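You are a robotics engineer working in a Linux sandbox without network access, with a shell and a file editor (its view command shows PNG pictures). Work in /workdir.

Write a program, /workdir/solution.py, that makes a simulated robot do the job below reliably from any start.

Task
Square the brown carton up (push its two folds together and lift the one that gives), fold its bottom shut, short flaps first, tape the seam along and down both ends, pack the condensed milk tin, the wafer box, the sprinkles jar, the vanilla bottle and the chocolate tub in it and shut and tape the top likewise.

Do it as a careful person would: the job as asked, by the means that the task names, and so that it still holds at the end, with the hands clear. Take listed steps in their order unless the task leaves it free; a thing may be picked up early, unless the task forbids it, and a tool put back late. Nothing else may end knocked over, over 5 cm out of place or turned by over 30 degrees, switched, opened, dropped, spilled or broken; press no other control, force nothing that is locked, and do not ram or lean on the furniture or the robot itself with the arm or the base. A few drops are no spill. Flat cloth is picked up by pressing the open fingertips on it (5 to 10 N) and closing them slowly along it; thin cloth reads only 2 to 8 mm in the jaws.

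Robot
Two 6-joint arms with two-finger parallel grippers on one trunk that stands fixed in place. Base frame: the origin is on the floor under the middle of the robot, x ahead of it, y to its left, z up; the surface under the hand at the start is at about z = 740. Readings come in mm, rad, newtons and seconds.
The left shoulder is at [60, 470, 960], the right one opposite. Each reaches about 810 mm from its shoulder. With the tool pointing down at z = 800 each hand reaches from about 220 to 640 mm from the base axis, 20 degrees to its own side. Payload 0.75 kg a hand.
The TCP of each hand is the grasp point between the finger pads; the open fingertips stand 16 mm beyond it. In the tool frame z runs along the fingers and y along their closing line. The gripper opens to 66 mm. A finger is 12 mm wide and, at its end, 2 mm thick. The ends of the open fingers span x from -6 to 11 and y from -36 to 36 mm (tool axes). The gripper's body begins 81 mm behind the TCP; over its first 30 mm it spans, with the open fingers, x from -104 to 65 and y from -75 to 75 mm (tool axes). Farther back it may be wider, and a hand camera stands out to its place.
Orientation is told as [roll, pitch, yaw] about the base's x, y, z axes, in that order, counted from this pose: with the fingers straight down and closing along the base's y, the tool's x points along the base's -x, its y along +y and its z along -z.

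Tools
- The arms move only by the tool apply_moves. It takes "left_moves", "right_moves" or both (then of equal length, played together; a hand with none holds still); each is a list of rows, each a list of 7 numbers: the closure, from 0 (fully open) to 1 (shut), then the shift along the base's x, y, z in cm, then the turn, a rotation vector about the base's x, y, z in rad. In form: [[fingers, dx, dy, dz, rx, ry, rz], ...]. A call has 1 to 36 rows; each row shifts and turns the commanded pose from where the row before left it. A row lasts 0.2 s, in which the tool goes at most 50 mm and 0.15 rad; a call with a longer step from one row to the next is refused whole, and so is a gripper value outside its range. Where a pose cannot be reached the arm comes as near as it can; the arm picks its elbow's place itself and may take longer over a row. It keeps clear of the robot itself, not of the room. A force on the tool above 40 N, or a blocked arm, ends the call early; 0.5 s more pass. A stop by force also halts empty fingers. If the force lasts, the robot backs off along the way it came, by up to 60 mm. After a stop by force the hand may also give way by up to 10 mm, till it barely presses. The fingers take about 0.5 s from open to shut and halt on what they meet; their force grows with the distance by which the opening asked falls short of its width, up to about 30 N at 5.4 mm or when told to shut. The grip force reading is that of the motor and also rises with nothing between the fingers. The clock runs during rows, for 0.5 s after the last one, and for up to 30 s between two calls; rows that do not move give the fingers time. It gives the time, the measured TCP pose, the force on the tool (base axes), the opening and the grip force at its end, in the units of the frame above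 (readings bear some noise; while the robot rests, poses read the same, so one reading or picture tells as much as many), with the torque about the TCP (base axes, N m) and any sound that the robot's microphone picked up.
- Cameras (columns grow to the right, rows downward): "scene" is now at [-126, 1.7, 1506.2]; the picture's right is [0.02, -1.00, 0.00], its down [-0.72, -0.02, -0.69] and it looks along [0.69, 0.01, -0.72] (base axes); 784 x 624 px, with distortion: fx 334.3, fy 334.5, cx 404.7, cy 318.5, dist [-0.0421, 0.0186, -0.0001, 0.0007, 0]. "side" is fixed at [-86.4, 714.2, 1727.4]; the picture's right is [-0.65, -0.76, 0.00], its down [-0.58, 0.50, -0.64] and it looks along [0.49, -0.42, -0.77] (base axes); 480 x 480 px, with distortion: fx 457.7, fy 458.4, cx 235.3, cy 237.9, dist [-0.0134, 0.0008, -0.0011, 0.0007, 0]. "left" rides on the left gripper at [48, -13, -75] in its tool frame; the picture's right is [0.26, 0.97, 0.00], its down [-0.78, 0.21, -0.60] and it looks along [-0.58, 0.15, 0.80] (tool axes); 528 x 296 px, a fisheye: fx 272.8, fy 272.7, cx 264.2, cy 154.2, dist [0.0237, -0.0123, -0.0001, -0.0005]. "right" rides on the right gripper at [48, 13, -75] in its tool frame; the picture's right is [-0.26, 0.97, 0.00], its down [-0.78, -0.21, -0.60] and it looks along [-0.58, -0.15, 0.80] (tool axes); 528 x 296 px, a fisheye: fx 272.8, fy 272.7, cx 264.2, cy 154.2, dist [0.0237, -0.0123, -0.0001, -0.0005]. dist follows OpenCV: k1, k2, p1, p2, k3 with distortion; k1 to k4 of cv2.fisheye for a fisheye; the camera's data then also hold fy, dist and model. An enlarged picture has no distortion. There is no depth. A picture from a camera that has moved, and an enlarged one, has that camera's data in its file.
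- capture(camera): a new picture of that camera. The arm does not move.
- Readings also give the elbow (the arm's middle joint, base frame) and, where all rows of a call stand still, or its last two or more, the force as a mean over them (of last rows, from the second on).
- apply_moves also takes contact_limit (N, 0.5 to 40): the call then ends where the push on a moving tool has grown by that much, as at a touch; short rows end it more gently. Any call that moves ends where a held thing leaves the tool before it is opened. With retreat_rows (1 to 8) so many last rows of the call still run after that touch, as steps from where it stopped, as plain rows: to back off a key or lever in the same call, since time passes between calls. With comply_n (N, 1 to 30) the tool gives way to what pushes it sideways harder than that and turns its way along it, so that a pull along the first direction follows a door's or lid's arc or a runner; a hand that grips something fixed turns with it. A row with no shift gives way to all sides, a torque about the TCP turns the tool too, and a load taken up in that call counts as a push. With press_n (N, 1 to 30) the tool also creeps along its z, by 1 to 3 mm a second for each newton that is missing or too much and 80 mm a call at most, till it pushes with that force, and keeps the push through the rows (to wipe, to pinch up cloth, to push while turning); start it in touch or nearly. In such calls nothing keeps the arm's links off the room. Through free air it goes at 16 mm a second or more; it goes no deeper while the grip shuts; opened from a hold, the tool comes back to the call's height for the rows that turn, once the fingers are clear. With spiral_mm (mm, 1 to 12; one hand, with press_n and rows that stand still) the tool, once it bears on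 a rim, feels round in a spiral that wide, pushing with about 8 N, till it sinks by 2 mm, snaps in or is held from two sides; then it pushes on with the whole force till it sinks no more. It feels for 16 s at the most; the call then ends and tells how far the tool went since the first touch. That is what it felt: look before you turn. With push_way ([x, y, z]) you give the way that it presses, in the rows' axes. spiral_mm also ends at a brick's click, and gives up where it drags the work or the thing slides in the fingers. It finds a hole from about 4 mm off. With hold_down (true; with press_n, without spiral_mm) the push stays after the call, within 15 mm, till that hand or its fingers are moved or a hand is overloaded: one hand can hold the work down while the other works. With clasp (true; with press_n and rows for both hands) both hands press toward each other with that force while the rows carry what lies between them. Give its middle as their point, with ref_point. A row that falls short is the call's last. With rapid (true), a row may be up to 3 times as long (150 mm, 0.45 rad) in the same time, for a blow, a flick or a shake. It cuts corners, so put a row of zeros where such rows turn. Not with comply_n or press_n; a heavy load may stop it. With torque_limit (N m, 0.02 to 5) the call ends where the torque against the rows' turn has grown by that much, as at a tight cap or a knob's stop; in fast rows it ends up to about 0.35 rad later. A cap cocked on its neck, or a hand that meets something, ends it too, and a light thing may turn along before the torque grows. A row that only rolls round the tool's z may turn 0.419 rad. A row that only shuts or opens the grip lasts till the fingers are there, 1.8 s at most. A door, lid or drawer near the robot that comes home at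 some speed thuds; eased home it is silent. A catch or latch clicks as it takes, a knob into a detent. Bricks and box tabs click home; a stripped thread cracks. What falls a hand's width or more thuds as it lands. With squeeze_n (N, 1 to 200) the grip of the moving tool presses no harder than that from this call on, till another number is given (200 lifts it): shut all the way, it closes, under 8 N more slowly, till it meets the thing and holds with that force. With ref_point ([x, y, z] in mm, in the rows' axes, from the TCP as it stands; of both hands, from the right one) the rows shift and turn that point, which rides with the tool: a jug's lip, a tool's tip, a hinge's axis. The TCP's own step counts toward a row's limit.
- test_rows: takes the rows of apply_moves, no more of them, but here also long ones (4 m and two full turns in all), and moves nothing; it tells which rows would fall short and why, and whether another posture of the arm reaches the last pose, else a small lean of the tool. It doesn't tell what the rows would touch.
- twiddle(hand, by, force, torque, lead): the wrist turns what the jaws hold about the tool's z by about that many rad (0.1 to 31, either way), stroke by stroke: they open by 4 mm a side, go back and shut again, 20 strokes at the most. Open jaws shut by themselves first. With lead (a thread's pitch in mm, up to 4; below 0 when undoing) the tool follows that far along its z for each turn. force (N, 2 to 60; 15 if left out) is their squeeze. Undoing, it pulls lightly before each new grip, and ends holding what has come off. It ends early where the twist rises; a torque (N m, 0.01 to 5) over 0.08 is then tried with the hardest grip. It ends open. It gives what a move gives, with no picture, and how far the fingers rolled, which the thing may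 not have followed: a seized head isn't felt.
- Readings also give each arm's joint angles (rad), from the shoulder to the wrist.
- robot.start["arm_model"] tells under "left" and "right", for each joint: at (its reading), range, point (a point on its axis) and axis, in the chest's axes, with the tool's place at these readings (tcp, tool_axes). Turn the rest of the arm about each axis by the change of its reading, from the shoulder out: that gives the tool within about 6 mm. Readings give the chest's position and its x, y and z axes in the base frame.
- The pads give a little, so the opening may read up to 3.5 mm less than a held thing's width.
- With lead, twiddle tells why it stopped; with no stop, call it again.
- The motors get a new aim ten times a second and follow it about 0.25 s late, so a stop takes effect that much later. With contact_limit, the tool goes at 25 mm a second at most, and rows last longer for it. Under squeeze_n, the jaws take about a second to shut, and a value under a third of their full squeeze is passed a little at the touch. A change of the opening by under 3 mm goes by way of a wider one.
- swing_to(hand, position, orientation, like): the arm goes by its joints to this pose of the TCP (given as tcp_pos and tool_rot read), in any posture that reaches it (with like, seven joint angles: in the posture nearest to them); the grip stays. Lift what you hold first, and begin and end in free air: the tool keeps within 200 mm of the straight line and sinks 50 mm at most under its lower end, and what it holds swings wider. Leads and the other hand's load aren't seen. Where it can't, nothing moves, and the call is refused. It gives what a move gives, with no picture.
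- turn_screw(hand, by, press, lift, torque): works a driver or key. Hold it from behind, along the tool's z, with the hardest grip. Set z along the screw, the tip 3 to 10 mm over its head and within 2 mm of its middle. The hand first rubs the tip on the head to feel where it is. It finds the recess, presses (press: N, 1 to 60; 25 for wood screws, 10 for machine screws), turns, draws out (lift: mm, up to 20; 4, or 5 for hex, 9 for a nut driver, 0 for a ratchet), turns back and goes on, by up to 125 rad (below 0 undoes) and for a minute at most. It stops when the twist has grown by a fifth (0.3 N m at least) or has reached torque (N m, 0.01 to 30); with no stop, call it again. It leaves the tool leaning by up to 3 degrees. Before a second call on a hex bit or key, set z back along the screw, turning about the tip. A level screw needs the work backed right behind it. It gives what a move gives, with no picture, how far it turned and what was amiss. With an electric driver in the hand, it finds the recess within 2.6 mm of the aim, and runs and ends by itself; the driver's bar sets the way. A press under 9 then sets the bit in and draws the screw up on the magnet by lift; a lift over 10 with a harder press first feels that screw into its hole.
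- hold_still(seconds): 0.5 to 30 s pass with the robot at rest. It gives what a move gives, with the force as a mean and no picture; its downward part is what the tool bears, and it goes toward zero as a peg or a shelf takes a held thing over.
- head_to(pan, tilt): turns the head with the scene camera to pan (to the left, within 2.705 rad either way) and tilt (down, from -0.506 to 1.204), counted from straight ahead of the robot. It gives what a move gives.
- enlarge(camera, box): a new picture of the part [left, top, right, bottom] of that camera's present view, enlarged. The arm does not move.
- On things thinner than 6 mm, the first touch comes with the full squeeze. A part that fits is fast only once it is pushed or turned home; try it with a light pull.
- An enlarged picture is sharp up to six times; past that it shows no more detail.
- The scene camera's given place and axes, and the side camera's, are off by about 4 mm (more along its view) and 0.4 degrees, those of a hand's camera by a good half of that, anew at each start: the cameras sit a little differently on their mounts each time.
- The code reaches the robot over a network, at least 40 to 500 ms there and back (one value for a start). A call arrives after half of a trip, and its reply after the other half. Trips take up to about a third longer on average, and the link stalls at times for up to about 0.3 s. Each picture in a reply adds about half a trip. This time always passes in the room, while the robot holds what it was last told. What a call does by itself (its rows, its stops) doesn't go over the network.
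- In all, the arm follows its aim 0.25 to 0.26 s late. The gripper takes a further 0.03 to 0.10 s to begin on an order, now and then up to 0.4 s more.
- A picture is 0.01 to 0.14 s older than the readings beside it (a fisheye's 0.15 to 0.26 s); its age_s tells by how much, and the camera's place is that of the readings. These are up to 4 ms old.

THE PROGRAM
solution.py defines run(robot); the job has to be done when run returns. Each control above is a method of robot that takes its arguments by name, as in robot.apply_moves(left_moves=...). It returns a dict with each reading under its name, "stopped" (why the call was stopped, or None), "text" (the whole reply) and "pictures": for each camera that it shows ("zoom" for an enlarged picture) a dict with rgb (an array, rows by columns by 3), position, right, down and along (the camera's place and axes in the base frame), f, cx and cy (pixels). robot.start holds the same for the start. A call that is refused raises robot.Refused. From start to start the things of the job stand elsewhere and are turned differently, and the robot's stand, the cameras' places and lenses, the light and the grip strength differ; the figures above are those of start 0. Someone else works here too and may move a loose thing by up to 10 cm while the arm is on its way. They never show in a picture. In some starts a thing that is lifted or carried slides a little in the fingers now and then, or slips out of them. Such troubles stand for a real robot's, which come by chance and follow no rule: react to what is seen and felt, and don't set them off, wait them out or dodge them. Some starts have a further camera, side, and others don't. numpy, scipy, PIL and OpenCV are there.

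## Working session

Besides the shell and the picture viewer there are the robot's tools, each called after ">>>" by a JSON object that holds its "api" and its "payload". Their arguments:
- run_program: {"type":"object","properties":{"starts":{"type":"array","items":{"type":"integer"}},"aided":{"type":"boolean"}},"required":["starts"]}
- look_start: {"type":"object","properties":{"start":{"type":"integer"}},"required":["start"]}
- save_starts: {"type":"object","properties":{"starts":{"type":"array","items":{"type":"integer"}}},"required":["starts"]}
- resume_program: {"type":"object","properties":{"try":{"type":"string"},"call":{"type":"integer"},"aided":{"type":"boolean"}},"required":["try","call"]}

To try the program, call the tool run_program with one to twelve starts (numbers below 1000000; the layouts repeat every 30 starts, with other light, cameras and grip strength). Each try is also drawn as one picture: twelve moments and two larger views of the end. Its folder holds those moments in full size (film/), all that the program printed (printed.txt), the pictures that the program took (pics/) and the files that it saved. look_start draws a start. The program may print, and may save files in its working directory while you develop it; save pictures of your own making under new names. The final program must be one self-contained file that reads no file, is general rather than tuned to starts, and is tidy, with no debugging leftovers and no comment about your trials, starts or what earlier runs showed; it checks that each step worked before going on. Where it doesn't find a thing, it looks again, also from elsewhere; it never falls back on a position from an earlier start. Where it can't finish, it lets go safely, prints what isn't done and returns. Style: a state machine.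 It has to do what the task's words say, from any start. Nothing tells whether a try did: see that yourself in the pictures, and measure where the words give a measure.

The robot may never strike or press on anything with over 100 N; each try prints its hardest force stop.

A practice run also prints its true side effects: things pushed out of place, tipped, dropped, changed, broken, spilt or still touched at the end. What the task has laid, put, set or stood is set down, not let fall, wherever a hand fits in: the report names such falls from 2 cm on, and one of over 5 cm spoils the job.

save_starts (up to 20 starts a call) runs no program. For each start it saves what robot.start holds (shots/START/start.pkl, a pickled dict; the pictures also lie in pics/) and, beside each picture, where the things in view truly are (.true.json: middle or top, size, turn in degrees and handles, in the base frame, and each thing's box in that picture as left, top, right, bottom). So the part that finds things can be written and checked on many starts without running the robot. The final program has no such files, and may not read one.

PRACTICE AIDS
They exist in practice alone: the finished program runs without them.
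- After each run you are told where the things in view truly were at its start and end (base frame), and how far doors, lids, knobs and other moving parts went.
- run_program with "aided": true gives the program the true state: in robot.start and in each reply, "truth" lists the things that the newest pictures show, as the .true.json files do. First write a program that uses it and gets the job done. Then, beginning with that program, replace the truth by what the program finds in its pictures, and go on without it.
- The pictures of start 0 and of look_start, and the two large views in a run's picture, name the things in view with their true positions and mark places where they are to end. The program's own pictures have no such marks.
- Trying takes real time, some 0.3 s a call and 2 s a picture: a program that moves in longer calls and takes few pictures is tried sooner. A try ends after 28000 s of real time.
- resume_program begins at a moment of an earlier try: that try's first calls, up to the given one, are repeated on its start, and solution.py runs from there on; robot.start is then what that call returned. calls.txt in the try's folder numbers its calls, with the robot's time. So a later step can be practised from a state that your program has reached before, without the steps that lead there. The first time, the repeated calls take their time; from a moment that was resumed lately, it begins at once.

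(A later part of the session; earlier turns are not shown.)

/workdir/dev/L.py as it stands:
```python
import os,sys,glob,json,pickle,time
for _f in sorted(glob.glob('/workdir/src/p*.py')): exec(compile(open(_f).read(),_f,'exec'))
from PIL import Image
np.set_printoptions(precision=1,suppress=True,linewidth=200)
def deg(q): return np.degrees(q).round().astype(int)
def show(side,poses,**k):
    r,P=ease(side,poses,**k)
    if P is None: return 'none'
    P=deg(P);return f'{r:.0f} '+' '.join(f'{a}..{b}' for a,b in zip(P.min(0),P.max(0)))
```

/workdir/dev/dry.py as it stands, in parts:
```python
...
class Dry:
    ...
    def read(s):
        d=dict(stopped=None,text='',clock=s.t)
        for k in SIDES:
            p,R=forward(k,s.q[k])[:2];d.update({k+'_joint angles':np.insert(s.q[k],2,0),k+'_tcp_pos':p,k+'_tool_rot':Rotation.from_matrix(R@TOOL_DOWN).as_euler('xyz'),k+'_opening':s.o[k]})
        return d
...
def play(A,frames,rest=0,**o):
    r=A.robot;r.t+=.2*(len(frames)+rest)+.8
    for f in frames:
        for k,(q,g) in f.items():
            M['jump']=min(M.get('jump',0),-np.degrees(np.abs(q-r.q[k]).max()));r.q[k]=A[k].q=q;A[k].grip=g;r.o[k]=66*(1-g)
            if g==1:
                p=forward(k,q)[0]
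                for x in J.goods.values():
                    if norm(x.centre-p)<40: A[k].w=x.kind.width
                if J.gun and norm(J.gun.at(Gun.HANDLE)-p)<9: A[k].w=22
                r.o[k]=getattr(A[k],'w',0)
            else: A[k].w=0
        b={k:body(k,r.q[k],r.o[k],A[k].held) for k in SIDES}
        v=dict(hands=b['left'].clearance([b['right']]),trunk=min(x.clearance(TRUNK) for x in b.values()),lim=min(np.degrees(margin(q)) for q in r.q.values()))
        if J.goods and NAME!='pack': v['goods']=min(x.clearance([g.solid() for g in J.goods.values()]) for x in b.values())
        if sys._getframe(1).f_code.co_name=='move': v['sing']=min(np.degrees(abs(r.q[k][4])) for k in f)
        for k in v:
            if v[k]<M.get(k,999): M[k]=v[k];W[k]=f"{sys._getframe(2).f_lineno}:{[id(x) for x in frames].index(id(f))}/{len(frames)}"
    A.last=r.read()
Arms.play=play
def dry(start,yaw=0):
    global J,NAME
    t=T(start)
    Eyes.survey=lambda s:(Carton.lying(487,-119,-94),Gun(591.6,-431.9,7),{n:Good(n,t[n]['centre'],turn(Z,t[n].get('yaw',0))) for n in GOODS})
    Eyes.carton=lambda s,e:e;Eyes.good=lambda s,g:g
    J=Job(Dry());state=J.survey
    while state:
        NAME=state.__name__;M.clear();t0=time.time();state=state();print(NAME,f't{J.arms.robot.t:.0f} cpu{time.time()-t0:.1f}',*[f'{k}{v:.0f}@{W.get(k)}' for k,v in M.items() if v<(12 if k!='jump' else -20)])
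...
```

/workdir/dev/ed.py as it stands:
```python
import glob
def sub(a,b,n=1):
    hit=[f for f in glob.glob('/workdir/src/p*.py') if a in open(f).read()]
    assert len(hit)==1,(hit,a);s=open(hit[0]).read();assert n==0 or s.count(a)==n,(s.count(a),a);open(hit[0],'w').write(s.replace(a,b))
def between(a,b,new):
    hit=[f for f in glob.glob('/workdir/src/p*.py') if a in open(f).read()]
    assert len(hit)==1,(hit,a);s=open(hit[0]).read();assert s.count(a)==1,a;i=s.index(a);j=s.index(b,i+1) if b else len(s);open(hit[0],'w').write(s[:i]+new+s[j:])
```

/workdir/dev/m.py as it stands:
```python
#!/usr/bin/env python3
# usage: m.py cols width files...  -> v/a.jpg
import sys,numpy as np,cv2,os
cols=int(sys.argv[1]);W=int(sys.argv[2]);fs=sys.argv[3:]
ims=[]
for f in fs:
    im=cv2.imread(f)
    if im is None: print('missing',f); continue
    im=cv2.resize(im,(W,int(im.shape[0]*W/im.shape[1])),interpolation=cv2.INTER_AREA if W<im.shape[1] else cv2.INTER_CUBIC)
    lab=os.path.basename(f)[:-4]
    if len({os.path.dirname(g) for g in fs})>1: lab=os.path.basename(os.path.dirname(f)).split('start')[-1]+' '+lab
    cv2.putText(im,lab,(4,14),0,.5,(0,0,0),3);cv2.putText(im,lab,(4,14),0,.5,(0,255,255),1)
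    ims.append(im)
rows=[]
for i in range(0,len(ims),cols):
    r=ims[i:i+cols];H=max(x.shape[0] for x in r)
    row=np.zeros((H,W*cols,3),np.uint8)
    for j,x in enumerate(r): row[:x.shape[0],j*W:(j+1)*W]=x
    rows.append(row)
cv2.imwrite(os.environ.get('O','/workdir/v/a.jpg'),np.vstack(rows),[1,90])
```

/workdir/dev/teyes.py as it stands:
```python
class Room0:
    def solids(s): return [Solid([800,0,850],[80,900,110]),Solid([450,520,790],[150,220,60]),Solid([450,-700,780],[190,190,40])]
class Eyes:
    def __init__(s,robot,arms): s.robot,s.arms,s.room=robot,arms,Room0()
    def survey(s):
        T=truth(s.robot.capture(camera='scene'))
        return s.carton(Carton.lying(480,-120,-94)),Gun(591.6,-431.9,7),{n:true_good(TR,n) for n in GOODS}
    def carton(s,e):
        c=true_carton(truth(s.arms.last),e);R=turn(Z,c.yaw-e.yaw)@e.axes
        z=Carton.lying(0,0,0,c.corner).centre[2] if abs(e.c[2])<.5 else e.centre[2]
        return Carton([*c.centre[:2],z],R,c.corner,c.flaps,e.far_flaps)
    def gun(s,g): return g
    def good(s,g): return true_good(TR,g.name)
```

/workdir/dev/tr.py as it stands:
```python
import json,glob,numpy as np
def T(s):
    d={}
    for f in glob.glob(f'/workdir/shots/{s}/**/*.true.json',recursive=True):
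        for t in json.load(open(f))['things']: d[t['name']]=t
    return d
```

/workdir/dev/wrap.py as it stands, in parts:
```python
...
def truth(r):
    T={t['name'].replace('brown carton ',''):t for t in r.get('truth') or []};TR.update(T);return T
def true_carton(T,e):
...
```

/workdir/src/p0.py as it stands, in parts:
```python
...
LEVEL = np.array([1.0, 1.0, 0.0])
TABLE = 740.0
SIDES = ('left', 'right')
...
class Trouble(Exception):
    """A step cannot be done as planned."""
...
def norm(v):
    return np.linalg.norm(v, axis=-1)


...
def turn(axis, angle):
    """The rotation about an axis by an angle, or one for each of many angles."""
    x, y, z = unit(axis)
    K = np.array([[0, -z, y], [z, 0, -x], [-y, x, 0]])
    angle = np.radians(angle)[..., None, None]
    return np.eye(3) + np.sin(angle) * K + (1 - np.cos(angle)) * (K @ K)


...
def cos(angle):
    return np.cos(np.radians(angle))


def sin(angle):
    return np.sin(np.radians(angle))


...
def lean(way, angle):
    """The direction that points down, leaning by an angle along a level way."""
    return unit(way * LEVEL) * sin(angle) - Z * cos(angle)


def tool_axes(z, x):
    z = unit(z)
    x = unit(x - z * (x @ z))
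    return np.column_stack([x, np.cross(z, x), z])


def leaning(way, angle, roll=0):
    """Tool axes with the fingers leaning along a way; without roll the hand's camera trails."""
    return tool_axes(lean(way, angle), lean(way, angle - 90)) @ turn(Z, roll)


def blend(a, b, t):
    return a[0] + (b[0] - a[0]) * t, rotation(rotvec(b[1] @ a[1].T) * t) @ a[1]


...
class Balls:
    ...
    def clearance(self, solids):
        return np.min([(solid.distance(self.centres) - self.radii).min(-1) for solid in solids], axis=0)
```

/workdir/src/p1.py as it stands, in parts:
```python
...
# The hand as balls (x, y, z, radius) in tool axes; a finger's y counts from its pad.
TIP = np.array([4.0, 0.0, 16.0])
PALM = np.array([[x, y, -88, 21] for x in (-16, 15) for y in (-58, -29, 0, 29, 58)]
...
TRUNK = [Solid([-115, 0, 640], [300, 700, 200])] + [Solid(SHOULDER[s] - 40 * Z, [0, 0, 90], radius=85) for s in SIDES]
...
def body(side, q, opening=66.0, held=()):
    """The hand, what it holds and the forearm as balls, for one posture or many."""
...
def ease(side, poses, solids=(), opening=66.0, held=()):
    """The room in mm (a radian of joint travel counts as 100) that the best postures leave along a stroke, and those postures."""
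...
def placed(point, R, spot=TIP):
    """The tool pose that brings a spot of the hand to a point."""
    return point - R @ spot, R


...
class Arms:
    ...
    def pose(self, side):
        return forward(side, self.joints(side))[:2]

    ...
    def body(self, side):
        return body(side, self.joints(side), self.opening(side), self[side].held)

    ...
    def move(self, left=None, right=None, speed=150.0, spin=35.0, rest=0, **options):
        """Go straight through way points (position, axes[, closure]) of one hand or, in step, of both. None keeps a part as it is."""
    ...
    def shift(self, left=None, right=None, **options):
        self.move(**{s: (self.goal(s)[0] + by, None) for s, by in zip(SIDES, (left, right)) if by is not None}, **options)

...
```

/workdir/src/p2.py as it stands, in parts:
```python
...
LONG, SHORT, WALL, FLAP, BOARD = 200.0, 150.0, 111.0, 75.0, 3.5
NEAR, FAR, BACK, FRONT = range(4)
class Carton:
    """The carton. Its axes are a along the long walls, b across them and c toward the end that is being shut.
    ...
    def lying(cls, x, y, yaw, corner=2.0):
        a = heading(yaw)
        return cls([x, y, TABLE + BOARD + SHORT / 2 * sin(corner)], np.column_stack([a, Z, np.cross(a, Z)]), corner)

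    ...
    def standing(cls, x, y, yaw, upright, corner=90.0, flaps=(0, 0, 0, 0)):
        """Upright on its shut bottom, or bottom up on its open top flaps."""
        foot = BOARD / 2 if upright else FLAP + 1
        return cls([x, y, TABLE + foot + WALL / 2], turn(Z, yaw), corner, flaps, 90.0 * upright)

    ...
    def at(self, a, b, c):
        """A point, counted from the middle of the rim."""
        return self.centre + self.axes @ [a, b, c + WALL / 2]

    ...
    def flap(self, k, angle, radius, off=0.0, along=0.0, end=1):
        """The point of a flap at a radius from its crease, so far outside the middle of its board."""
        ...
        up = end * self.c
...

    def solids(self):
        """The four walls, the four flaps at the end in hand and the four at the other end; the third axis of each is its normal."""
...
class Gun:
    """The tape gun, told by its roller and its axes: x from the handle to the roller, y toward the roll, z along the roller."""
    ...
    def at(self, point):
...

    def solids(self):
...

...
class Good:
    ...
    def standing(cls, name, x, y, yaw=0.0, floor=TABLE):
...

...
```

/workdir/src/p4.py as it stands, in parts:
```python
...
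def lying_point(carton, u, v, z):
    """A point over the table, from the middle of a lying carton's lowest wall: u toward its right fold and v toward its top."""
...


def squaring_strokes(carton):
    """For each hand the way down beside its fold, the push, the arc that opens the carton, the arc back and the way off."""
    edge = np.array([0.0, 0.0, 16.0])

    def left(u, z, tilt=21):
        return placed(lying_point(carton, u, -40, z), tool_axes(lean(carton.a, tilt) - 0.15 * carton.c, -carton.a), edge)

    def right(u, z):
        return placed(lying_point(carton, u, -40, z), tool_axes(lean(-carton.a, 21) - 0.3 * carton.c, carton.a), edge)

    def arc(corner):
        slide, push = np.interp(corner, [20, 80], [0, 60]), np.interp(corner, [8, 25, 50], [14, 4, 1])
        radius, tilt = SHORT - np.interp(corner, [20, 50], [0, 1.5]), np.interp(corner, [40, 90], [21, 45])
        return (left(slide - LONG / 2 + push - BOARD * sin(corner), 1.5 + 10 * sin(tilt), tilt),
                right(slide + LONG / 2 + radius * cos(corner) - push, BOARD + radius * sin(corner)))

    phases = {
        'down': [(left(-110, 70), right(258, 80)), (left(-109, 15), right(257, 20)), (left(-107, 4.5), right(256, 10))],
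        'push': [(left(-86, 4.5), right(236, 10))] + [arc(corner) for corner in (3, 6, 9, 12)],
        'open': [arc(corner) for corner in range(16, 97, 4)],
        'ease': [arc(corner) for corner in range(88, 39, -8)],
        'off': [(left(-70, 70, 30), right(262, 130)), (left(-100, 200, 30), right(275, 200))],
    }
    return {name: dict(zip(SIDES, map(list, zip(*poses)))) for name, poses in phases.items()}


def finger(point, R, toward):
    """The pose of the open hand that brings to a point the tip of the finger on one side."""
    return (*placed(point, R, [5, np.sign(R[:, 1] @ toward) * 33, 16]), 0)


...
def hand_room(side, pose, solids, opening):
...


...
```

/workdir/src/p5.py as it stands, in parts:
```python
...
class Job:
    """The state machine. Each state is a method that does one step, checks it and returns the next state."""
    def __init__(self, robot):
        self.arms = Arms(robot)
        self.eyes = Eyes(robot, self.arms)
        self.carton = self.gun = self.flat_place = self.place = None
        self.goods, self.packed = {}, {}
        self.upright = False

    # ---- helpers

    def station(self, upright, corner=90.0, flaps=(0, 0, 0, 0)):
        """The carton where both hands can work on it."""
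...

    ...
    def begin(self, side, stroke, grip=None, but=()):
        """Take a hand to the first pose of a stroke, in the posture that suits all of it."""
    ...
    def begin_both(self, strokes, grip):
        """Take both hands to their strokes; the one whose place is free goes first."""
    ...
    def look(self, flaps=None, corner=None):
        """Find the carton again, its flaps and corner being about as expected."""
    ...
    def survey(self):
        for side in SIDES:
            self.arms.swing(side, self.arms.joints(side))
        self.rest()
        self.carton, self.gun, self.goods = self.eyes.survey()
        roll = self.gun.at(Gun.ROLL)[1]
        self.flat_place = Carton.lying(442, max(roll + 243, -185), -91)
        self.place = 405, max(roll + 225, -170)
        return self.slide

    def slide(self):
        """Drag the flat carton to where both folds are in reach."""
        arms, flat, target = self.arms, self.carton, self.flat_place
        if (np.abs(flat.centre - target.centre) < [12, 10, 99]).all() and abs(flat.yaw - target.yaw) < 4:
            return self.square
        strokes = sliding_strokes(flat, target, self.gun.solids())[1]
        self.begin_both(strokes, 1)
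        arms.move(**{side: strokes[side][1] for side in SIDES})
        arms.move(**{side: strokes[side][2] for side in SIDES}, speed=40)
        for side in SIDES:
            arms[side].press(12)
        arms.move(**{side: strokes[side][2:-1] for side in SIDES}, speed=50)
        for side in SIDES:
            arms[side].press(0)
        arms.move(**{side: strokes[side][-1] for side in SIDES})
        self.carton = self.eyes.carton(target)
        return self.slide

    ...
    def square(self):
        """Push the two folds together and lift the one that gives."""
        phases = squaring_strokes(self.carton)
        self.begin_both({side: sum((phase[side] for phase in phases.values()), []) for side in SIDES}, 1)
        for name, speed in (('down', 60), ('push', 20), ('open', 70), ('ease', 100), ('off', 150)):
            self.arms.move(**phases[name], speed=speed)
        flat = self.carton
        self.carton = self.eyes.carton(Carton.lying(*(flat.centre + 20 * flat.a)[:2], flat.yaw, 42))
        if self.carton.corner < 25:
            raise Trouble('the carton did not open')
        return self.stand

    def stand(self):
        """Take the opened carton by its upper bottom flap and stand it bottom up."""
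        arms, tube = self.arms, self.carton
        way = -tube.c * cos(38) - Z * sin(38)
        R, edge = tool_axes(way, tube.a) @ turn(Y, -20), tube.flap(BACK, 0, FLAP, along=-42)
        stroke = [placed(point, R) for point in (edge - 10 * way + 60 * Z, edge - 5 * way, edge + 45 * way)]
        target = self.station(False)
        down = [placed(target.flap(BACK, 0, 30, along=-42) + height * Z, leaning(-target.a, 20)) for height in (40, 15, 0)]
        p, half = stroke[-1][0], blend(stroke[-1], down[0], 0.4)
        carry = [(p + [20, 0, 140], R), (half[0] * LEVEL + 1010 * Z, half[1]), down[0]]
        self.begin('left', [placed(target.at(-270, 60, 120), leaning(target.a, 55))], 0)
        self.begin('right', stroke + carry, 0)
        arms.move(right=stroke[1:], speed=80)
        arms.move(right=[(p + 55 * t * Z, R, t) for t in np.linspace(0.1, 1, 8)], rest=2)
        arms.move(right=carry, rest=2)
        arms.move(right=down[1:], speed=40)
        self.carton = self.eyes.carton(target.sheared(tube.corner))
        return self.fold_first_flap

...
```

View /workdir/v/a.jpg

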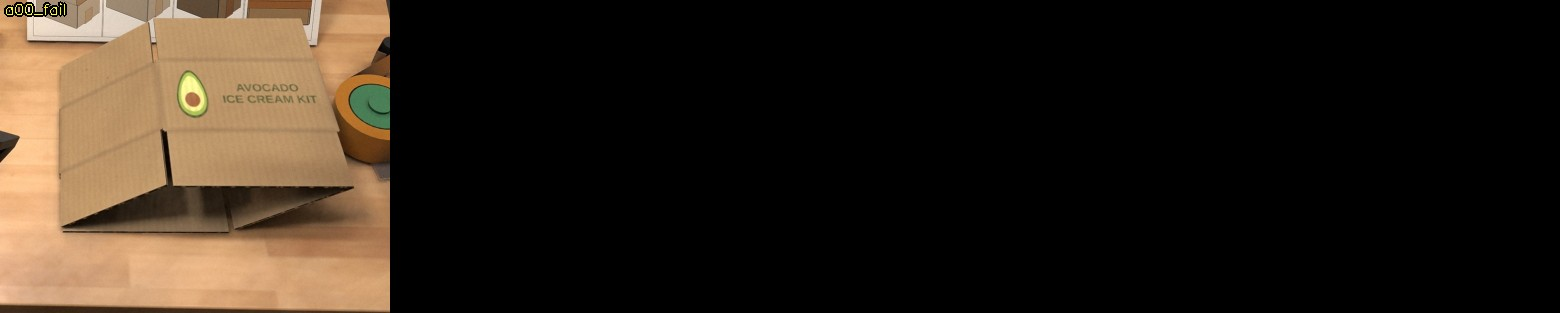

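```bash
cd /workdir; cat > /tmp/t.py <<'E'
exec(open('/workdir/dev/L.py').read())
for pitch in(30,36):
 for sw in(0,10,20):
  for up,t in((140,0),(130,.2),(130,.4)):
   o=[]
   for x,y,yaw in((445,-110,-86),(455,-144,-90),(445,-190,-95),(470,-190,-86)):
    tube=Carton.lying(x,y,yaw,37);target=Carton.standing(405,max(y-16,-170),-46,False)
    way=-tube.c*cos(pitch)-Z*sin(pitch);R, edge = tool_axes(way, tube.a)@turn(Y,-sw), tube.flap(BACK, 0, FLAP, along=-42)
    stroke = [placed(point, R) for point in (edge - 10 * way + 60 * Z, edge - 5 * way, edge + 45 * way)]
    down = [placed(target.flap(BACK, 0, 30, along=-42) + height * Z, leaning(-target.a,sw)) for height in (40, 15, 0)]
    p, half = stroke[-1][0], blend(stroke[-1], down[0], .4+t)
    carry = [(p+55*Z,R),(p + [20, 0, up], blend(stroke[-1], down[0], t)[1]), (half[0] * LEVEL + 1010 * Z, half[1]), down[0]]
    r,P=ease('right',stroke+carry);o.append('none' if P is None else f"{body('right',P).clearance(TRUNK).min():.0f}/{deg(abs(P[:,4]).min())}")
   print(pitch,sw,up,t,o)
E
python3 /tmp/t.py
```

```text
30 0 140 0 ['none', '-5/49', '-16/51', '11/40']
30 0 130 0.2 ['none', '-5/45', '-16/47', '11/35']
30 0 130 0.4 ['none', '-5/41', '-16/43', '11/31']
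30 10 140 0 ['none', '-7/36', '-17/38', '10/26']
30 10 130 0.2 ['none', '-7/31', '-17/33', '10/20']
30 10 130 0.4 ['none', '-7/27', '-17/29', '10/17']
30 20 140 0 ['none', '-5/21', '-17/24', 'none']
30 20 130 0.2 ['none', 'none', 'none', 'none']
30 20 130 0.4 ['none', 'none', 'none', '13/3']
36 0 140 0 ['none', '0/49', '-7/51', '14/41']
36 0 130 0.2 ['none', '0/44', '-7/46', '14/35']
36 0 130 0.4 ['none', '0/41', '-7/42', '14/32']
36 10 140 0 ['none', '-0/36', '-8/38', '14/28']
36 10 130 0.2 ['none', '-0/31', '-8/33', '14/21']
36 10 130 0.4 ['none', '-0/28', '-8/29', 'none']
36 20 140 0 ['none', 'none', '-8/24', 'none']
36 20 130 0.2 ['none', 'none', '-8/18', '16/9']
36 20 130 0.4 ['none', 'none', 'none', 'none']
```

```bash
cd /workdir; python3 - <<'E'
s=open('/tmp/t.py').read().replace("(30,36)","(38,43)").replace("(0,10,20)","(8,14)").replace("for up,t in((140,0),(130,.2),(130,.4)):","for up,t,dx in((140,0,20),(150,0,60),(170,0,40)):").replace("[20, 0, up]","[dx,0,up]").replace("(40, 15, 0)","(30,15,0)").replace("(445,-110,-86)","(455,-110,-86)").replace("(445,-190,-95)","(450,-190,-93)")
exec(s)
E
```

```text
38 8 140 0 ['none', '3/39', '-1/39', '17/30']
38 8 150 0 ['none', '3/37', '-1/37', '17/26']
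38 8 170 0 ['none', '3/40', '-1/40', '17/29']
38 14 140 0 ['none', '3/31', '-1/31', 'none']
38 14 150 0 ['none', '3/29', '-1/29', 'none']
38 14 170 0 ['none', '3/32', '-1/32', '17/20']
43 8 140 0 ['none', '13/36', '9/37', '25/27']
43 8 150 0 ['none', '13/36', '9/36', '25/25']
43 8 170 0 ['none', '13/36', '9/37', '25/26']
43 14 140 0 ['none', '13/30', '8/30', '25/19']
43 14 150 0 ['none', '13/27', '8/27', '25/16']
43 14 170 0 ['none', '13/29', '8/29', '25/18']
```

```bash
cd /workdir; python3 - <<'E'
exec(open('dev/ed.py').read())
between("        way = -tube.c * cos(38)","        self.begin('left', [placed(target.at(-270","""        way = -tube.c * cos(42) - Z * sin(42)
        R, edge = tool_axes(way, tube.a) @ turn(Y, -12), tube.flap(BACK, 0, FLAP, along=-42)
        stroke = [placed(point, R) for point in (edge - 5 * way + 60 * Z, edge, edge + 40 * way)]
        target = self.station(False)
        down = [placed(target.flap(BACK, 0, 33, along=-42) + height * Z, turn(target.a, tilt) @ leaning(-target.a, 12))
                for height, tilt in ((35, 12), (15, 6), (0, 3))]
        p, half = stroke[-1][0], blend(stroke[-1], down[0], 0.4)
        carry = [(p + [20, 0, 150], R), (half[0] * LEVEL + 1010 * Z, half[1]), down[0]]
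""")
sub("p + 55 * t * Z","p + (60 * Z - 10 * tube.c) * t")
E
python3 dev/dry.py | grep @ | grep -v 'pack\|gun';  dev/mk "teyes.py@SNAP=('fold_long_flaps','put_gun_back','flip','raise_flaps')@VERB=('tape','fold_first_flap')"
```

```text
stand t54 cpu0.1 trunk9@121:4/7
fold_first_flap t65 cpu0.0 hands0@137:18/29 lim9@139:2/3
fold_long_flaps t93 cpu0.1 hands1@161:1/6
tape t165 cpu0.2 jump-22@None hands-0@219:7/8
flip t209 cpu0.1 trunk2@273:0/4
raise_flaps t473 cpu0.1 lim11@408:25/26
fold_short_flaps t485 cpu0.1 lim11@55:0/4
fold_long_flaps t505 cpu0.0 jump-38@None hands1@161:1/6
tape t576 cpu0.2 jump-35@None hands-0@219:7/8
```

>>> {"api": "run_program", "payload": {"starts": [0], "aided": true}}

```text
start 0: the program ran to its end; ended at 44 s after 19 calls; force stops 0; side effects: none; picture: runs/051_start0/film.png
truly, at the start (base frame, mm): brown carton middle [493.0, -44.0, 742.0], turned -94.0 degrees; condensed milk tin middle [359.0, 205.0, 773.0], turned -3.0 degrees; brown carton inside top [444.0, -40.0, 818.0], turned -94.0 degrees; wafer box middle [442.0, 154.0, 780.0], turned 74.0 degrees; sprinkles jar middle [618.0, 144.0, 777.0], turned -4.0 degrees; vanilla bottle middle [548.0, 143.0, 781.0], turned 172.0 degrees; chocolate tub middle [643.0, 233.0, 767.0], turned 63.0 degrees; brown carton left bottom flap middle [405.0, -12.0, 748.0], turned to 0.0 degrees (shut 90.0, open 0.0); brown carton front bottom flap middle [399.0, -37.0, 742.0], turned to 0.0 degrees (shut 90.0, open 0.0); brown carton back bottom flap middle [388.0, -186.0, 751.0], turned to 0.0 degrees (shut 90.0, open 0.0); brown carton left wall middle [495.0, -19.0, 748.0], turned to 2.0 degrees (shut 90.0, open 0.0); brown carton back wall middle [481.0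, -193.0, 751.0], turned to 178.0 degrees (shut 90.0, open 0.0); brown carton left top flap middle [585.0, -26.0, 748.0], turned to 0.0 degrees (shut 90.0, open 0.0); brown carton front top flap middle [587.0, -51.0, 742.0], turned to 0.0 degrees (shut 90.0, open 0.0); brown carton back top flap middle [575.0, -201.0, 751.0], turned to 0.0 degrees (shut 90.0, open 0.0); yellow pudding basin middle [465.0, 510.0, 776.0], turned -90.0 degrees
truly, at the end (base frame, mm): brown carton middle [453.0, -67.0, 742.0], turned -90.0 degrees; condensed milk tin middle [359.0, 205.0, 773.0], turned -3.0 degrees; brown carton inside top [403.0, -67.0, 818.0], turned -90.0 degrees; wafer box middle [442.0, 154.0, 780.0], turned 74.0 degrees; sprinkles jar middle [618.0, 144.0, 777.0], turned -4.0 degrees; vanilla bottle middle [548.0, 143.0, 781.0], turned 172.0 degrees; chocolate tub middle [643.0, 233.0, 767.0], turned 63.0 degrees; green tape gun middle [446.0, -404.0, 769.0], turned 2.0 degrees; brown carton left bottom flap middle [363.0, -42.0, 748.0], turned to 0.0 degrees (shut 90.0, open 0.0); brown carton left wall middle [453.0, -42.0, 748.0], turned to 2.0 degrees (shut 90.0, open 0.0); brown carton right bottom flap middle [362.0, -242.0, 744.0], turned to -0.0 degrees (shut 90.0, open 0.0); brown carton right wall middle [452.0, -242.0, 744.0], turned to 2.0 degrees (shut 90.0, open 0.0); brown carton back bottom flap middle [358.0, -217.0, 751.0], turned to 0.1 degrees (shut 90.0, open 0.0); brown carton back wall middle [452.0, -217.0, 751.0], turned to 178.0 degrees (shut 90.0, open 0.0); brown carton front bottom flap middle [359.0, -67.0, 742.0], turned to 0.1 degrees (shut 90.0, open 0.0); brown carton left top flap middle [543.0, -43.0, 748.0], turned to 0.0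 degrees (shut 90.0, open 0.0)
truly, parts that move: brown carton left bottom flap turns from 90 (shut) to 0 (open) degrees: 0 at the start, 0 to 0 on the way, 0 at the end; brown carton front bottom flap turns from 90 (shut) to 0 (open) degrees: 0 at the start, 0 to 0.1 on the way, 0.1 at the end; brown carton back bottom flap turns from 90 (shut) to 0 (open) degrees: 0 at the start, 0 to 0.1 on the way, 0.1 at the end; brown carton left wall turns from 90 (shut) to 0 (open) degrees: 2 at the start, 2 to 2 on the way, 2 at the end; brown carton back wall turns from 90 (shut) to 0 (open) degrees: 178 at the start, 178 to 178 on the way, 178 at the end; brown carton left top flap turns from 90 (shut) to 0 (open) degrees: 0 at the start, 0 to 0 on the way, 0 at the end; brown carton front top flap turns from 90 (shut) to 0 (open) degrees: 0 at the start, 0 to 0 on the way, 0 at the end; brown carton back top flap turns from 90 (shut) to 0 (open) degrees: 0 at the start, 0 to 0.1 on the way, 0.1 at the end
```

```bash
cd /workdir; dev/last 4 390
```

```text
/workdir/runs/051_start0
0 survey t8 cpu0 C[485 -119 746] y-96.1 th2 f[0 0 0 0]
1 slide t22 cpu0 C[448 -138 746] y-90.6 th2 f[0 0 0 0]
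2 slide t22 cpu0 C[448 -138 746] y-90.6 th2 f[0 0 0 0]
square Traceback (most recent call last):
 File "solution.py", line 1187, in run
 t0=time.process_time();state=state();T=truth(J.arms.last)
 ~~~~~^^
 File "solution.py", line 805, in square
 raise Trouble('the carton did not open')
<run_path>.Trouble: the carton did not open
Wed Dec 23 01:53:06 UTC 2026
```

View /workdir/v/a.jpg

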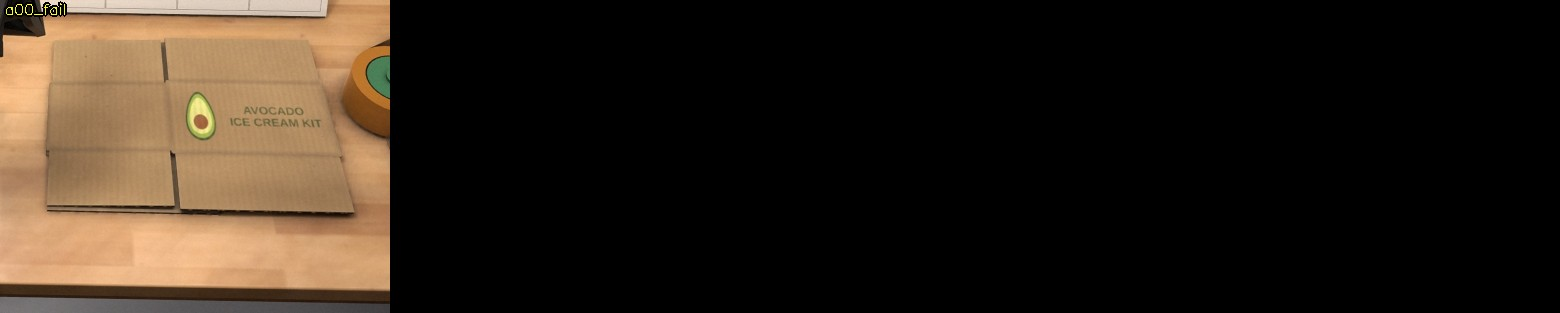

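```bash
cd /workdir; cat > dev/x1.py <<'E'
def square(self):
    A=self.arms;edge=np.array([0,0,16.])
    ph=squaring_strokes(self.carton);self.begin_both({s:sum((p[s] for p in ph.values()),[]) for s in SIDES},1)
    for zl,tl,zr,tr,pen in((4.5,21,10,21,14),(1.5,28,10,21,14),(1.5,28,7,21,14),(1.5,28,7,13,14),(1.5,28,4,13,14),(1.5,28,7,5,14),(1.5,28,7,13,10),(1.5,21,7,13,14),(4.5,28,7,13,14),(1.5,35,7,13,14)):
        c=self.carton=self.eyes.carton(self.carton)
        L=lambda u,z:placed(lying_point(c,u,-40,z),tool_axes(lean(c.a,tl)-.15*c.c,-c.a),edge)
        R=lambda u,z:placed(lying_point(c,u,-40,z),tool_axes(lean(-c.a,tr)-.3*c.c,c.a),edge)
        def s():
            t=true_carton(truth(A.last),c);o=''
            for k,sg in zip(SIDES,(1,-1)):
                p,M=A.pose(k);p=p+M@edge;o+=f" {k[0]}z{p[2]-740:.1f} t{np.degrees(np.arctan2(sg*M[:,2]@c.a,-M[2,2])):.0f} F{abs(np.dot(A.last[k+'_contact_force'],c.a)):.0f}"
            return o+f" th{t.corner:.1f} z{t.centre[2]-740:.0f}"
        A.move(left=L(-108,20),right=R(256,25));A.move(left=L(-107,zl),right=R(256,zr),speed=50)
        A.move(left=L(-100+pen,zl),right=R(250-pen,zr),speed=20);a=s()
        A.move(left=L(-100+pen,zl),right=R(249-pen,zr+16),speed=20);b=s()
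        A.move(left=L(-100+pen,zl),right=R(250-pen,zr),speed=30)
        A.move(left=[L(-107,zl),L(-108,20)],right=[R(256,zr),R(256,25)],speed=50);print((zl,tl,zr,tr,pen),a,'|',b,'|',s()[-9:])
Job.square=square
E
dev/mk "teyes.py@x1.py" 51 3
```

```text
051_start0 m03_square_22.3.pkl ['11', '22.3', 's']
```

>>> {"api": "resume_program", "payload": {"try": "051_start0", "call": 11, "aided": true}}

```text
start 0: the program ran to its end; ended at 69 s after 31 calls; force stops 1, the hardest at 40 N; side effects: kit box left is still touched; kit box back is still touched; picture: runs/052_start0/film.png
truly, at the start (base frame, mm): brown carton middle [493.0, -44.0, 742.0], turned -94.0 degrees; condensed milk tin middle [359.0, 205.0, 773.0], turned -3.0 degrees; brown carton inside top [444.0, -40.0, 818.0], turned -94.0 degrees; wafer box middle [442.0, 154.0, 780.0], turned 74.0 degrees; sprinkles jar middle [618.0, 144.0, 777.0], turned -4.0 degrees; vanilla bottle middle [548.0, 143.0, 781.0], turned 172.0 degrees; chocolate tub middle [643.0, 233.0, 767.0], turned 63.0 degrees; brown carton left bottom flap middle [405.0, -12.0, 748.0], turned to 0.0 degrees (shut 90.0, open 0.0); brown carton front bottom flap middle [399.0, -37.0, 742.0], turned to 0.0 degrees (shut 90.0, open 0.0); brown carton back bottom flap middle [388.0, -186.0, 751.0], turned to 0.0 degrees (shut 90.0, open 0.0); brown carton left wall middle [495.0, -19.0, 748.0], turned to 2.0 degrees (shut 90.0, open 0.0); brown carton back wall middle [481.0, -193.0, 751.0], turned to 178.0 degrees (shut 90.0, open 0.0); brown carton left top flap middle [585.0, -26.0, 748.0], turned to 0.0 degrees (shut 90.0, open 0.0); brown carton front top flap middle [587.0, -51.0, 742.0], turned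 to 0.0 degrees (shut 90.0, open 0.0); brown carton back top flap middle [575.0, -201.0, 751.0], turned to 0.0 degrees (shut 90.0, open 0.0); yellow pudding basin middle [465.0, 510.0, 776.0], turned -90.0 degrees
truly, at the end (base frame, mm): brown carton middle [414.0, -96.0, 742.0], turned -80.0 degrees; condensed milk tin middle [359.0, 205.0, 773.0], turned -3.0 degrees; brown carton inside top [365.0, -105.0, 818.0], turned -80.0 degrees; wafer box middle [442.0, 154.0, 780.0], turned 74.0 degrees; sprinkles jar middle [618.0, 144.0, 777.0], turned -4.0 degrees; vanilla bottle middle [548.0, 143.0, 781.0], turned 172.0 degrees; chocolate tub middle [643.0, 233.0, 767.0], turned 63.0 degrees; green tape gun middle [448.0, -404.0, 769.0], turned 4.0 degrees; brown carton left bottom flap middle [321.0, -87.0, 748.0], turned to -0.0 degrees (shut 90.0, open 0.0); brown carton right wall middle [446.0, -268.0, 744.0], turned to 2.0 degrees (shut 90.0, open 0.0); brown carton right bottom flap middle [357.0, -284.0, 744.0], turned to 0.1 degrees (shut 90.0, open 0.0); brown carton left wall middle [409.0, -71.0, 748.0], turned to 2.0 degrees (shut 90.0, open 0.0); brown carton back wall middle [441.0, -243.0, 751.0], turned to 178.0 degrees (shut 90.0, open 0.0); brown carton front bottom flap middle [321.0, -113.0, 742.0], turned to 0.2 degrees (shut 90.0, open 0.0); brown carton back bottom flap middle [349.0, -260.0, 751.0], turned to 0.0 degrees (shut 90.0, open 0.0); brown carton left top flap middle [498.0, -55.0, 748.0], turned to 0.0 degrees (shut 90.0, open 0.0)
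truly, parts that move: brown carton left bottom flap turns from 90 (shut) to 0 (open) degrees: 0 at the start, 0 to 0 on the way, -0 at the end; brown carton front bottom flap turns from 90 (shut) to 0 (open) degrees: 0 at the start, 0 to 0.2 on the way, 0.2 at the end; brown carton back bottom flap turns from 90 (shut) to 0 (open) degrees: 0 at the start, 0 to 0 on the way, 0 at the end; brown carton left wall turns from 90 (shut) to 0 (open) degrees: 2 at the start, 2 to 7.3 on the way, 2 at the end; brown carton back wall turns from 90 (shut) to 0 (open) degrees: 178 at the start, 172.7 to 178 on the way, 178 at the end; brown carton left top flap turns from 90 (shut) to 0 (open) degrees: 0 at the start, 0 to 0 on the way, 0 at the end; brown carton front top flap turns from 90 (shut) to 0 (open) degrees: 0 at the start, 0 to 0.1 on the way, 0.1 at the end; brown carton back top flap turns from 90 (shut) to 0 (open) degrees: 0 at the start, 0 to 0 on the way, 0 at the end
```

```bash
cd /workdir; dev/last 4 390; ls runs/051_start0/film; dev/m.py 4 390 runs/051_start0/film/*0[6-9]*
```

```text
/workdir/runs/052_start0
(4.5, 21, 10, 21, 14) lz1.2 t19 F30 rz5.9 t19 F24 th2.0 z7 | lz0.8 t19 F30 rz21.5 t19 F24 th7.3 z14 | th2.0 z6
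(1.5, 28, 10, 21, 14) lz3.4 t27 F28 rz4.4 t18 F24 th2.0 z6 | lz2.8 t27 F28 rz20.1 t18 F24 th7.3 z13 | th2.0 z6
(1.5, 28, 7, 21, 14) lz3.4 t27 F28 rz3.6 t18 F27 th2.0 z6 | lz3.2 t27 F28 rz16.2 t18 F22 th2.0 z13 | th2.0 z6
(1.5, 28, 7, 13, 14) lz3.0 t28 F15 rz8.8 t13 F7 th2.0 z8 | lz3.7 t28 F7 rz22.9 t13 F0 th2.0 z7 | th2.0 z6
square py", line 1169, in _lp
 try: _play(A,frames,*a,**k)
 ~~~~~^^^^^^^^^^^^^^^^^
 File "solution.py", line 339, in play
 raise Trouble(why)
<run_path>.Trouble: stopped in row 6 (left hand): the force on the tool passed its limit at 40 N (the readings are from after the stop); the commanded pose is now the measured one
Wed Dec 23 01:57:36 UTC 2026
00_0s.png
01_8s.png
02_8s.png
03_8s.png
04_16s.png
05_21s.png
06_21s.png
07_26s.png
08_34s.png
09_41s.png
10_41s.png
11_44s.png
```

View /workdir/v/a.jpg

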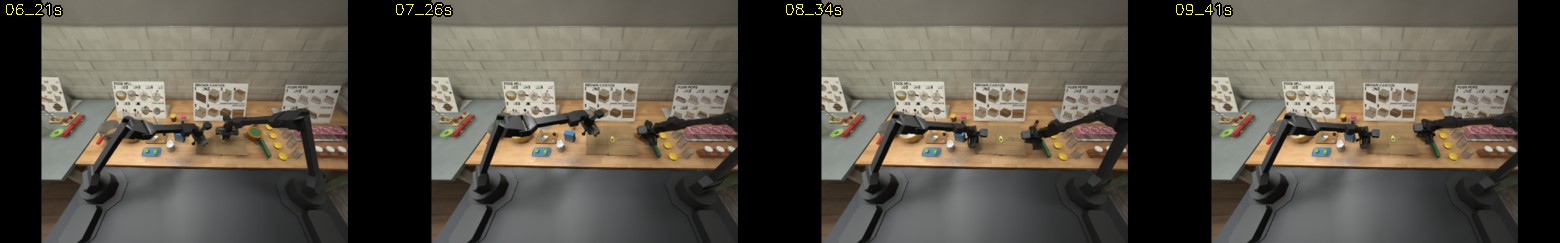

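```bash
cd /workdir
python3 - <<'E'
exec(open('dev/ed.py').read())
between("def squaring_strokes","def finger(",'''def squaring_strokes(carton, height):
    """For each hand the phases of opening a flat carton; the right fingertip meets its fold at a height."""
    def left(u, z, tilt=24):
        return placed(lying_point(carton, u, -40, z), tool_axes(lean(carton.a, tilt) - 0.15 * carton.c, -carton.a), TIP_EDGE)

    def right(u, z):
        return placed(lying_point(carton, u, -40, z), tool_axes(lean(-carton.a, 23) - 0.3 * carton.c, carton.a), TIP_EDGE)

    def arc(corner):
        slide, push = np.interp(corner, [40, 85], [0, 60]), np.interp(corner, [10, 28, 50], [14, 5, 1])
        radius, tilt = SHORT - np.interp(corner, [20, 50], [0, 1.5]), np.interp(corner, [40, 90], [24, 45])
        extra = np.interp(corner, [20, 50], [height - 10, 0])
        return (left(slide - LONG / 2 + push - BOARD * sin(corner), 10 * sin(tilt), tilt),
                right(slide + LONG / 2 + radius * cos(corner) - push, BOARD + extra + radius * sin(corner)))

    down = [(left(-111, 70), right(260, 80)), (left(-111, 15), right(260, 20)), (left(-110, 3), right(260, height)), (left(-105, 3), right(254, height))]
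    phases = {
        'down': down,
        'push': [(left(-86, 3), right(236, height))] + [arc(corner) for corner in (4, 8, 12)],
        'lift': [arc(corner) for corner in range(16, 41, 4)],
        'open': [arc(corner) for corner in range(44, 97, 4)],
        'ease': [arc(corner) for corner in range(88, 39, -8)],
        'off': [(left(-85, 70, 30), right(250, 130)), (left(-100, 200, 30), right(275, 200))],
        'lower': [arc(corner) for corner in (32, 24, 16, 8, 2)] + down[::-1],
    }
    return {name: dict(zip(SIDES, map(list, zip(*poses)))) for name, poses in phases.items()}


''')
sub("TIP = np.array([4.0, 0.0, 16.0])","TIP, TIP_EDGE = np.array([4.0, 0.0, 16.0]), np.array([0.0, 0.0, 16.0])")
between("        phases = squaring_strokes(self.carton)","    def stand(self)",'''        arms, flat = self.arms, self.carton

        def tip(side):
            p, R = arms.pose(side)
            return p + R @ TIP_EDGE

        phases = squaring_strokes(flat, self.fold_height)
        self.begin_both({side: sum((phases[name][side] for name in ('down', 'push', 'lift', 'open')), []) for side in SIDES}, 1)
        arms.move(**phases['down'], speed=60)
        print('   z', tip('left')[2] - TABLE, tip('right')[2] - TABLE)  #D
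        phases = squaring_strokes(flat, 2 * self.fold_height + TABLE - tip('right')[2])
        arms.move(**phases['push'], speed=20)
        print('   D', norm(tip('right') - tip('left')))  #D
        if norm(tip('right') - tip('left')) < 333:
            self.fold_height -= 2.2
            arms.shift(left=70 * Z - 20 * flat.a, right=60 * Z + 10 * flat.a)
            self.look()
            return self.slide
        arms.move(**phases['lift'], speed=60)
        print('   D', norm(tip('right') - tip('left')))  #D
        if norm(tip('right') - tip('left')) > 337:
            self.fold_height += 1.8
            arms.move(**phases['lower'], speed=80)
            self.look()
            return self.slide
        for name, speed in (('open', 70), ('ease', 100), ('off', 150)):
            arms.move(**phases[name], speed=speed)
        self.carton = self.eyes.carton(Carton.lying(*(flat.centre + 8 * flat.a)[:2], flat.yaw, 38))
        if self.carton.corner < 25:
            raise Trouble('the carton did not open')
        return self.stand

''')
sub("        self.upright = False\n","        self.upright = False\n        self.fold_height = 10.0\n")
E
python3 - <<'E'
exec(open('/workdir/dev/L.py').read())
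src=open('/workdir/src/p4.py').read();src=src[src.index('def squaring_strokes'):src.index('def finger(')]
for k in(.3,.45,.6):
  exec(src.replace('0.3 *',f'{k} *'))
  for x,y,yaw in((442,-110,-88),(442,-142,-91),(442,-185,-94),(454,-185,-88)):
    F=squaring_strokes(Carton.lying(x,y,yaw),10)
    print(k,y,show('right',sum((F[k]['right'] for k in list(F)[:6]),[])))
E
```

```text
0.3 -110 14 15..36 -5..24 115..131 17..82 15..44 -157..-72
0.3 -142 15 10..33 -9..22 120..136 18..91 15..44 -166..-73
0.3 -185 17 3..28 -13..20 126..140 -160..-84 -46..-17 6..103
0.3 -185 24 0..24 -5..23 121..132 26..76 21..50 -161..-91
0.45 -110 2 17..39 -9..24 120..136 -174..-46 -34..-10 -25..117
0.45 -142 2 12..36 -13..22 125..141 -174..-41 -34..-10 -31..118
0.45 -185 8 4..31 -17..21 130..145 -170..-41 -37..-11 -35..112
0.45 -185 18 1..27 -9..23 127..137 -155..-67 -41..-17 -18..89
0.6 -110 none
0.6 -142 none
0.6 -185 none
0.6 -185 8 2..29 -12..24 132..142 -162..-38 -32..-11 -48..95
```

```bash
cd /workdir; python3 - <<'E'
exec(open('/workdir/dev/L.py').read())
src=open('/workdir/src/p4.py').read();src=src[src.index('def squaring_strokes'):src.index('def finger(')]
for k in(0,.1,.2):
  exec(src.replace('0.3 *',f'{k} *'))
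  for x,y,yaw in((442,-110,-88),(442,-142,-91),(432,-185,-95),(454,-185,-88)):
    F=squaring_strokes(Carton.lying(x,y,yaw),10);g=Gun(591.6,-431.9+y+142,7)
    st=sum((F[k]['right'] for k in list(F)[:6]),[])
    print(k,y,show('right',st),round(min(hand_room('right',p,g.solids(),0) for p in st)))
E
```

```text
0 -110 50 12..31 4..29 102..118 25..40 35..65 -111..-75 -7
0 -142 47 7..27 1..26 108..122 25..43 34..65 -115..-76 4
0 -185 43 1..23 -5..23 116..130 25..47 31..65 -121..-78 21
0 -185 57 0..20 5..28 107..118 25..38 39..70 -120..-86 -9
0.1 -110 36 13..32 1..27 107..123 24..48 28..58 -120..-76 -2
0.1 -142 34 8..29 -3..24 112..127 24..51 26..58 -125..-77 9
0.1 -185 31 1..25 -9..21 120..135 25..58 25..59 -134..-78 19
0.1 -185 44 0..21 1..26 112..123 26..46 32..64 -129..-88 -8
0.2 -110 24 14..34 -3..25 111..127 21..61 20..51 -134..-75 4
0.2 -142 22 9..31 -6..23 116..132 22..66 20..51 -141..-76 15
0.2 -185 21 2..27 -12..20 124..139 23..76 19..52 -153..-77 18
0.2 -185 33 0..22 -2..24 117..127 27..58 26..57 -142..-90 -5
```

```bash
cd /workdir; python3 - <<'E'
exec(open('dev/ed.py').read())
sub("- 0.3 * carton.c","- 0.2 * carton.c");sub("u, -40, z","u, -43, z",2);sub("Carton.lying(442, max(roll + 243, -185), -91)","Carton.lying(438, max(roll + 255, -180), -92)")
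sub("[12, 10, 99]","[12, 9, 99]")
s=open('dev/dry.py').read().replace("    A.last=r.read()\n","    A.last=r.read()\n    if NAME=='square' and 'push' in open('/workdir/src/p5.py').readlines()[sys._getframe(2).f_lineno-1]: A.last['right_joint angles'][0]-=.06\n");open('dev/dry.py','w').write(s)
E
python3 dev/dry.py | tail -1;  dev/mk "teyes.py@SNAP=('fold_long_flaps','put_gun_back','flip','raise_flaps')@VERB=('tape','fold_first_flap')"
```

```text
finish t597 cpu0.0
```

>>> {"api": "run_program", "payload": {"starts": [0], "aided": true}}

```text
start 0: the program ran to its end; ended at 89 s after 36 calls; force stops 0; side effects: kit box back bottom is still touched; picture: runs/053_start0/film.png
truly, at the start (base frame, mm): brown carton middle [493.0, -44.0, 742.0], turned -94.0 degrees; condensed milk tin middle [359.0, 205.0, 773.0], turned -3.0 degrees; brown carton inside top [444.0, -40.0, 818.0], turned -94.0 degrees; wafer box middle [442.0, 154.0, 780.0], turned 74.0 degrees; sprinkles jar middle [618.0, 144.0, 777.0], turned -4.0 degrees; vanilla bottle middle [548.0, 143.0, 781.0], turned 172.0 degrees; chocolate tub middle [643.0, 233.0, 767.0], turned 63.0 degrees; brown carton left bottom flap middle [405.0, -12.0, 748.0], turned to 0.0 degrees (shut 90.0, open 0.0); brown carton front bottom flap middle [399.0, -37.0, 742.0], turned to 0.0 degrees (shut 90.0, open 0.0); brown carton back bottom flap middle [388.0, -186.0, 751.0], turned to 0.0 degrees (shut 90.0, open 0.0); brown carton left wall middle [495.0, -19.0, 748.0], turned to 2.0 degrees (shut 90.0, open 0.0); brown carton back wall middle [481.0, -193.0, 751.0], turned to 178.0 degrees (shut 90.0, open 0.0); brown carton left top flap middle [585.0, -26.0, 748.0], turned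 to 0.0 degrees (shut 90.0, open 0.0); brown carton front top flap middle [587.0, -51.0, 742.0], turned to 0.0 degrees (shut 90.0, open 0.0); brown carton back top flap middle [575.0, -201.0, 751.0], turned to 0.0 degrees (shut 90.0, open 0.0); yellow pudding basin middle [465.0, 510.0, 776.0], turned -90.0 degrees
truly, at the end (base frame, mm): brown carton middle [417.0, 18.0, 819.0], turned -47.0 degrees; condensed milk tin middle [359.0, 205.0, 773.0], turned -3.0 degrees; brown carton inside top [422.0, 21.0, 910.0], turned -47.0 degrees; wafer box middle [469.0, 181.0, 780.0], turned 71.0 degrees; sprinkles jar middle [618.0, 144.0, 777.0], turned -4.0 degrees; vanilla bottle middle [548.0, 143.0, 781.0], turned 172.0 degrees; chocolate tub middle [643.0, 233.0, 767.0], turned 63.0 degrees; brown carton front bottom flap middle [362.0, -33.0, 875.0], turned to -0.3 degrees (shut 90.0, open 0.0); brown carton back bottom flap middle [481.0, -121.0, 911.0], turned to -8.0 degrees (shut 90.0, open 0.0); brown carton left bottom flap middle [355.0, -2.0, 891.0], turned to 1.0 degrees (shut 90.0, open 0.0); brown carton right bottom flap middle [490.0, -151.0, 886.0], turned to 0.0 degrees (shut 90.0, open 0.0); brown carton back wall middle [534.0, -72.0, 851.0], turned to 165.2 degrees (shut 90.0, open 0.0); brown carton left wall middle [408.0, 48.0, 838.0], turned to 14.8 degrees (shut 90.0, open 0.0); brown carton right wall middle [542.0, -102.0, 832.0], turned to 14.8 degrees (shut 90.0, open 0.0); brown carton front top flap middle [472.0, 70.0, 764.0], turned to 2.4 degrees (shut 90.0, open 0.0); brown carton back top flap middle [588.0, -21.0, 794.0], turned to 0.5 degrees (shut 90.0, open 0.0)
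truly, parts that move: brown carton left bottom flap turns from 90 (shut) to 0 (open) degrees: 0 at the start, 0 to 2.2 on the way, 1 at the end; brown carton front bottom flap turns from 90 (shut) to 0 (open) degrees: 0 at the start, -1.6 to 0.1 on the way, -0.3 at the end; brown carton back bottom flap turns from 90 (shut) to 0 (open) degrees: 0 at the start, -21.5 to 0 on the way, -8 at the end; brown carton left wall turns from 90 (shut) to 0 (open) degrees: 2 at the start, 2 to 58.1 on the way, 14.8 at the end; brown carton back wall turns from 90 (shut) to 0 (open) degrees: 178 at the start, 121.9 to 178 on the way, 165.2 at the end; brown carton left top flap turns from 90 (shut) to 0 (open) degrees: 0 at the start, -3.2 to 0 on the way, -1.3 at the end; brown carton front top flap turns from 90 (shut) to 0 (open) degrees: 0 at the start, 0 to 4.2 on the way, 2.4 at the end; brown carton back top flap turns from 90 (shut) to 0 (open) degrees: 0 at the start, 0 to 0.5 on the way, 0.5 at the end
```

```bash
cd /workdir; dev/last 4 390
```

```text
/workdir/runs/053_start0
0 survey t8 cpu0 C[485 -119 746] y-96.1 th2 f[0 0 0 0]
1 slide t22 cpu0 C[444 -128 746] y-91.6 th2 f[0 0 0 0]
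2 slide t22 cpu0 C[444 -128 746] y-91.6 th2 f[0 0 0 0]
 z 2.4182523876313553 10.17893250076088
 D 360.4791337809736
 D 341.41049679674353
3 square t40 cpu0 C[447 -128 751] y-91.6 th6 f[0 0 0 0]
4 slide t40 cpu0 C[447 -128 751] y-91.6 th6 f[0 0 0 0]
 z 2.3992582769483306 11.072635501054492
 D 357.9359006321032
 D 336.7467122787983
5 square t58 cpu0 C[455 -136 779] y-92.5 th28 f[1 0 0 0]
6 stand t75 cpu0 C[441 -51 868] y-47.5 th2 f[0 0 -6 0] t15
 l:e[1 -1 -1] o66 C[441 -51 868] y-47.5 th2 f[0 0 -6 0] t15
 l:e[-13 -12 17] o65 C[466 -37 847] y-47.0 th9 f[2 0 -22 -2] t41
 r:e[4 -1 -4] o33 C[475 -27 835] y-47.5 th14 f[1 0 -8 0] t53
 r:e[2 0 0] o33 C[475 -27 835] y-47.5 th15 f[1 0 -8 0] t53
fold_first_flap Traceback (most recent call last):
 File "solution.py", line 1212, in run
 t0=time.process_time();state=state();T=truth(J.arms.last)
 ~~~~~^^
 File "solution.py", line 866, in fold_first_flap
 raise Trouble('the carton is not square')
<run_path>.Trouble: the carton is not square
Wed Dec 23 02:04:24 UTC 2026
```

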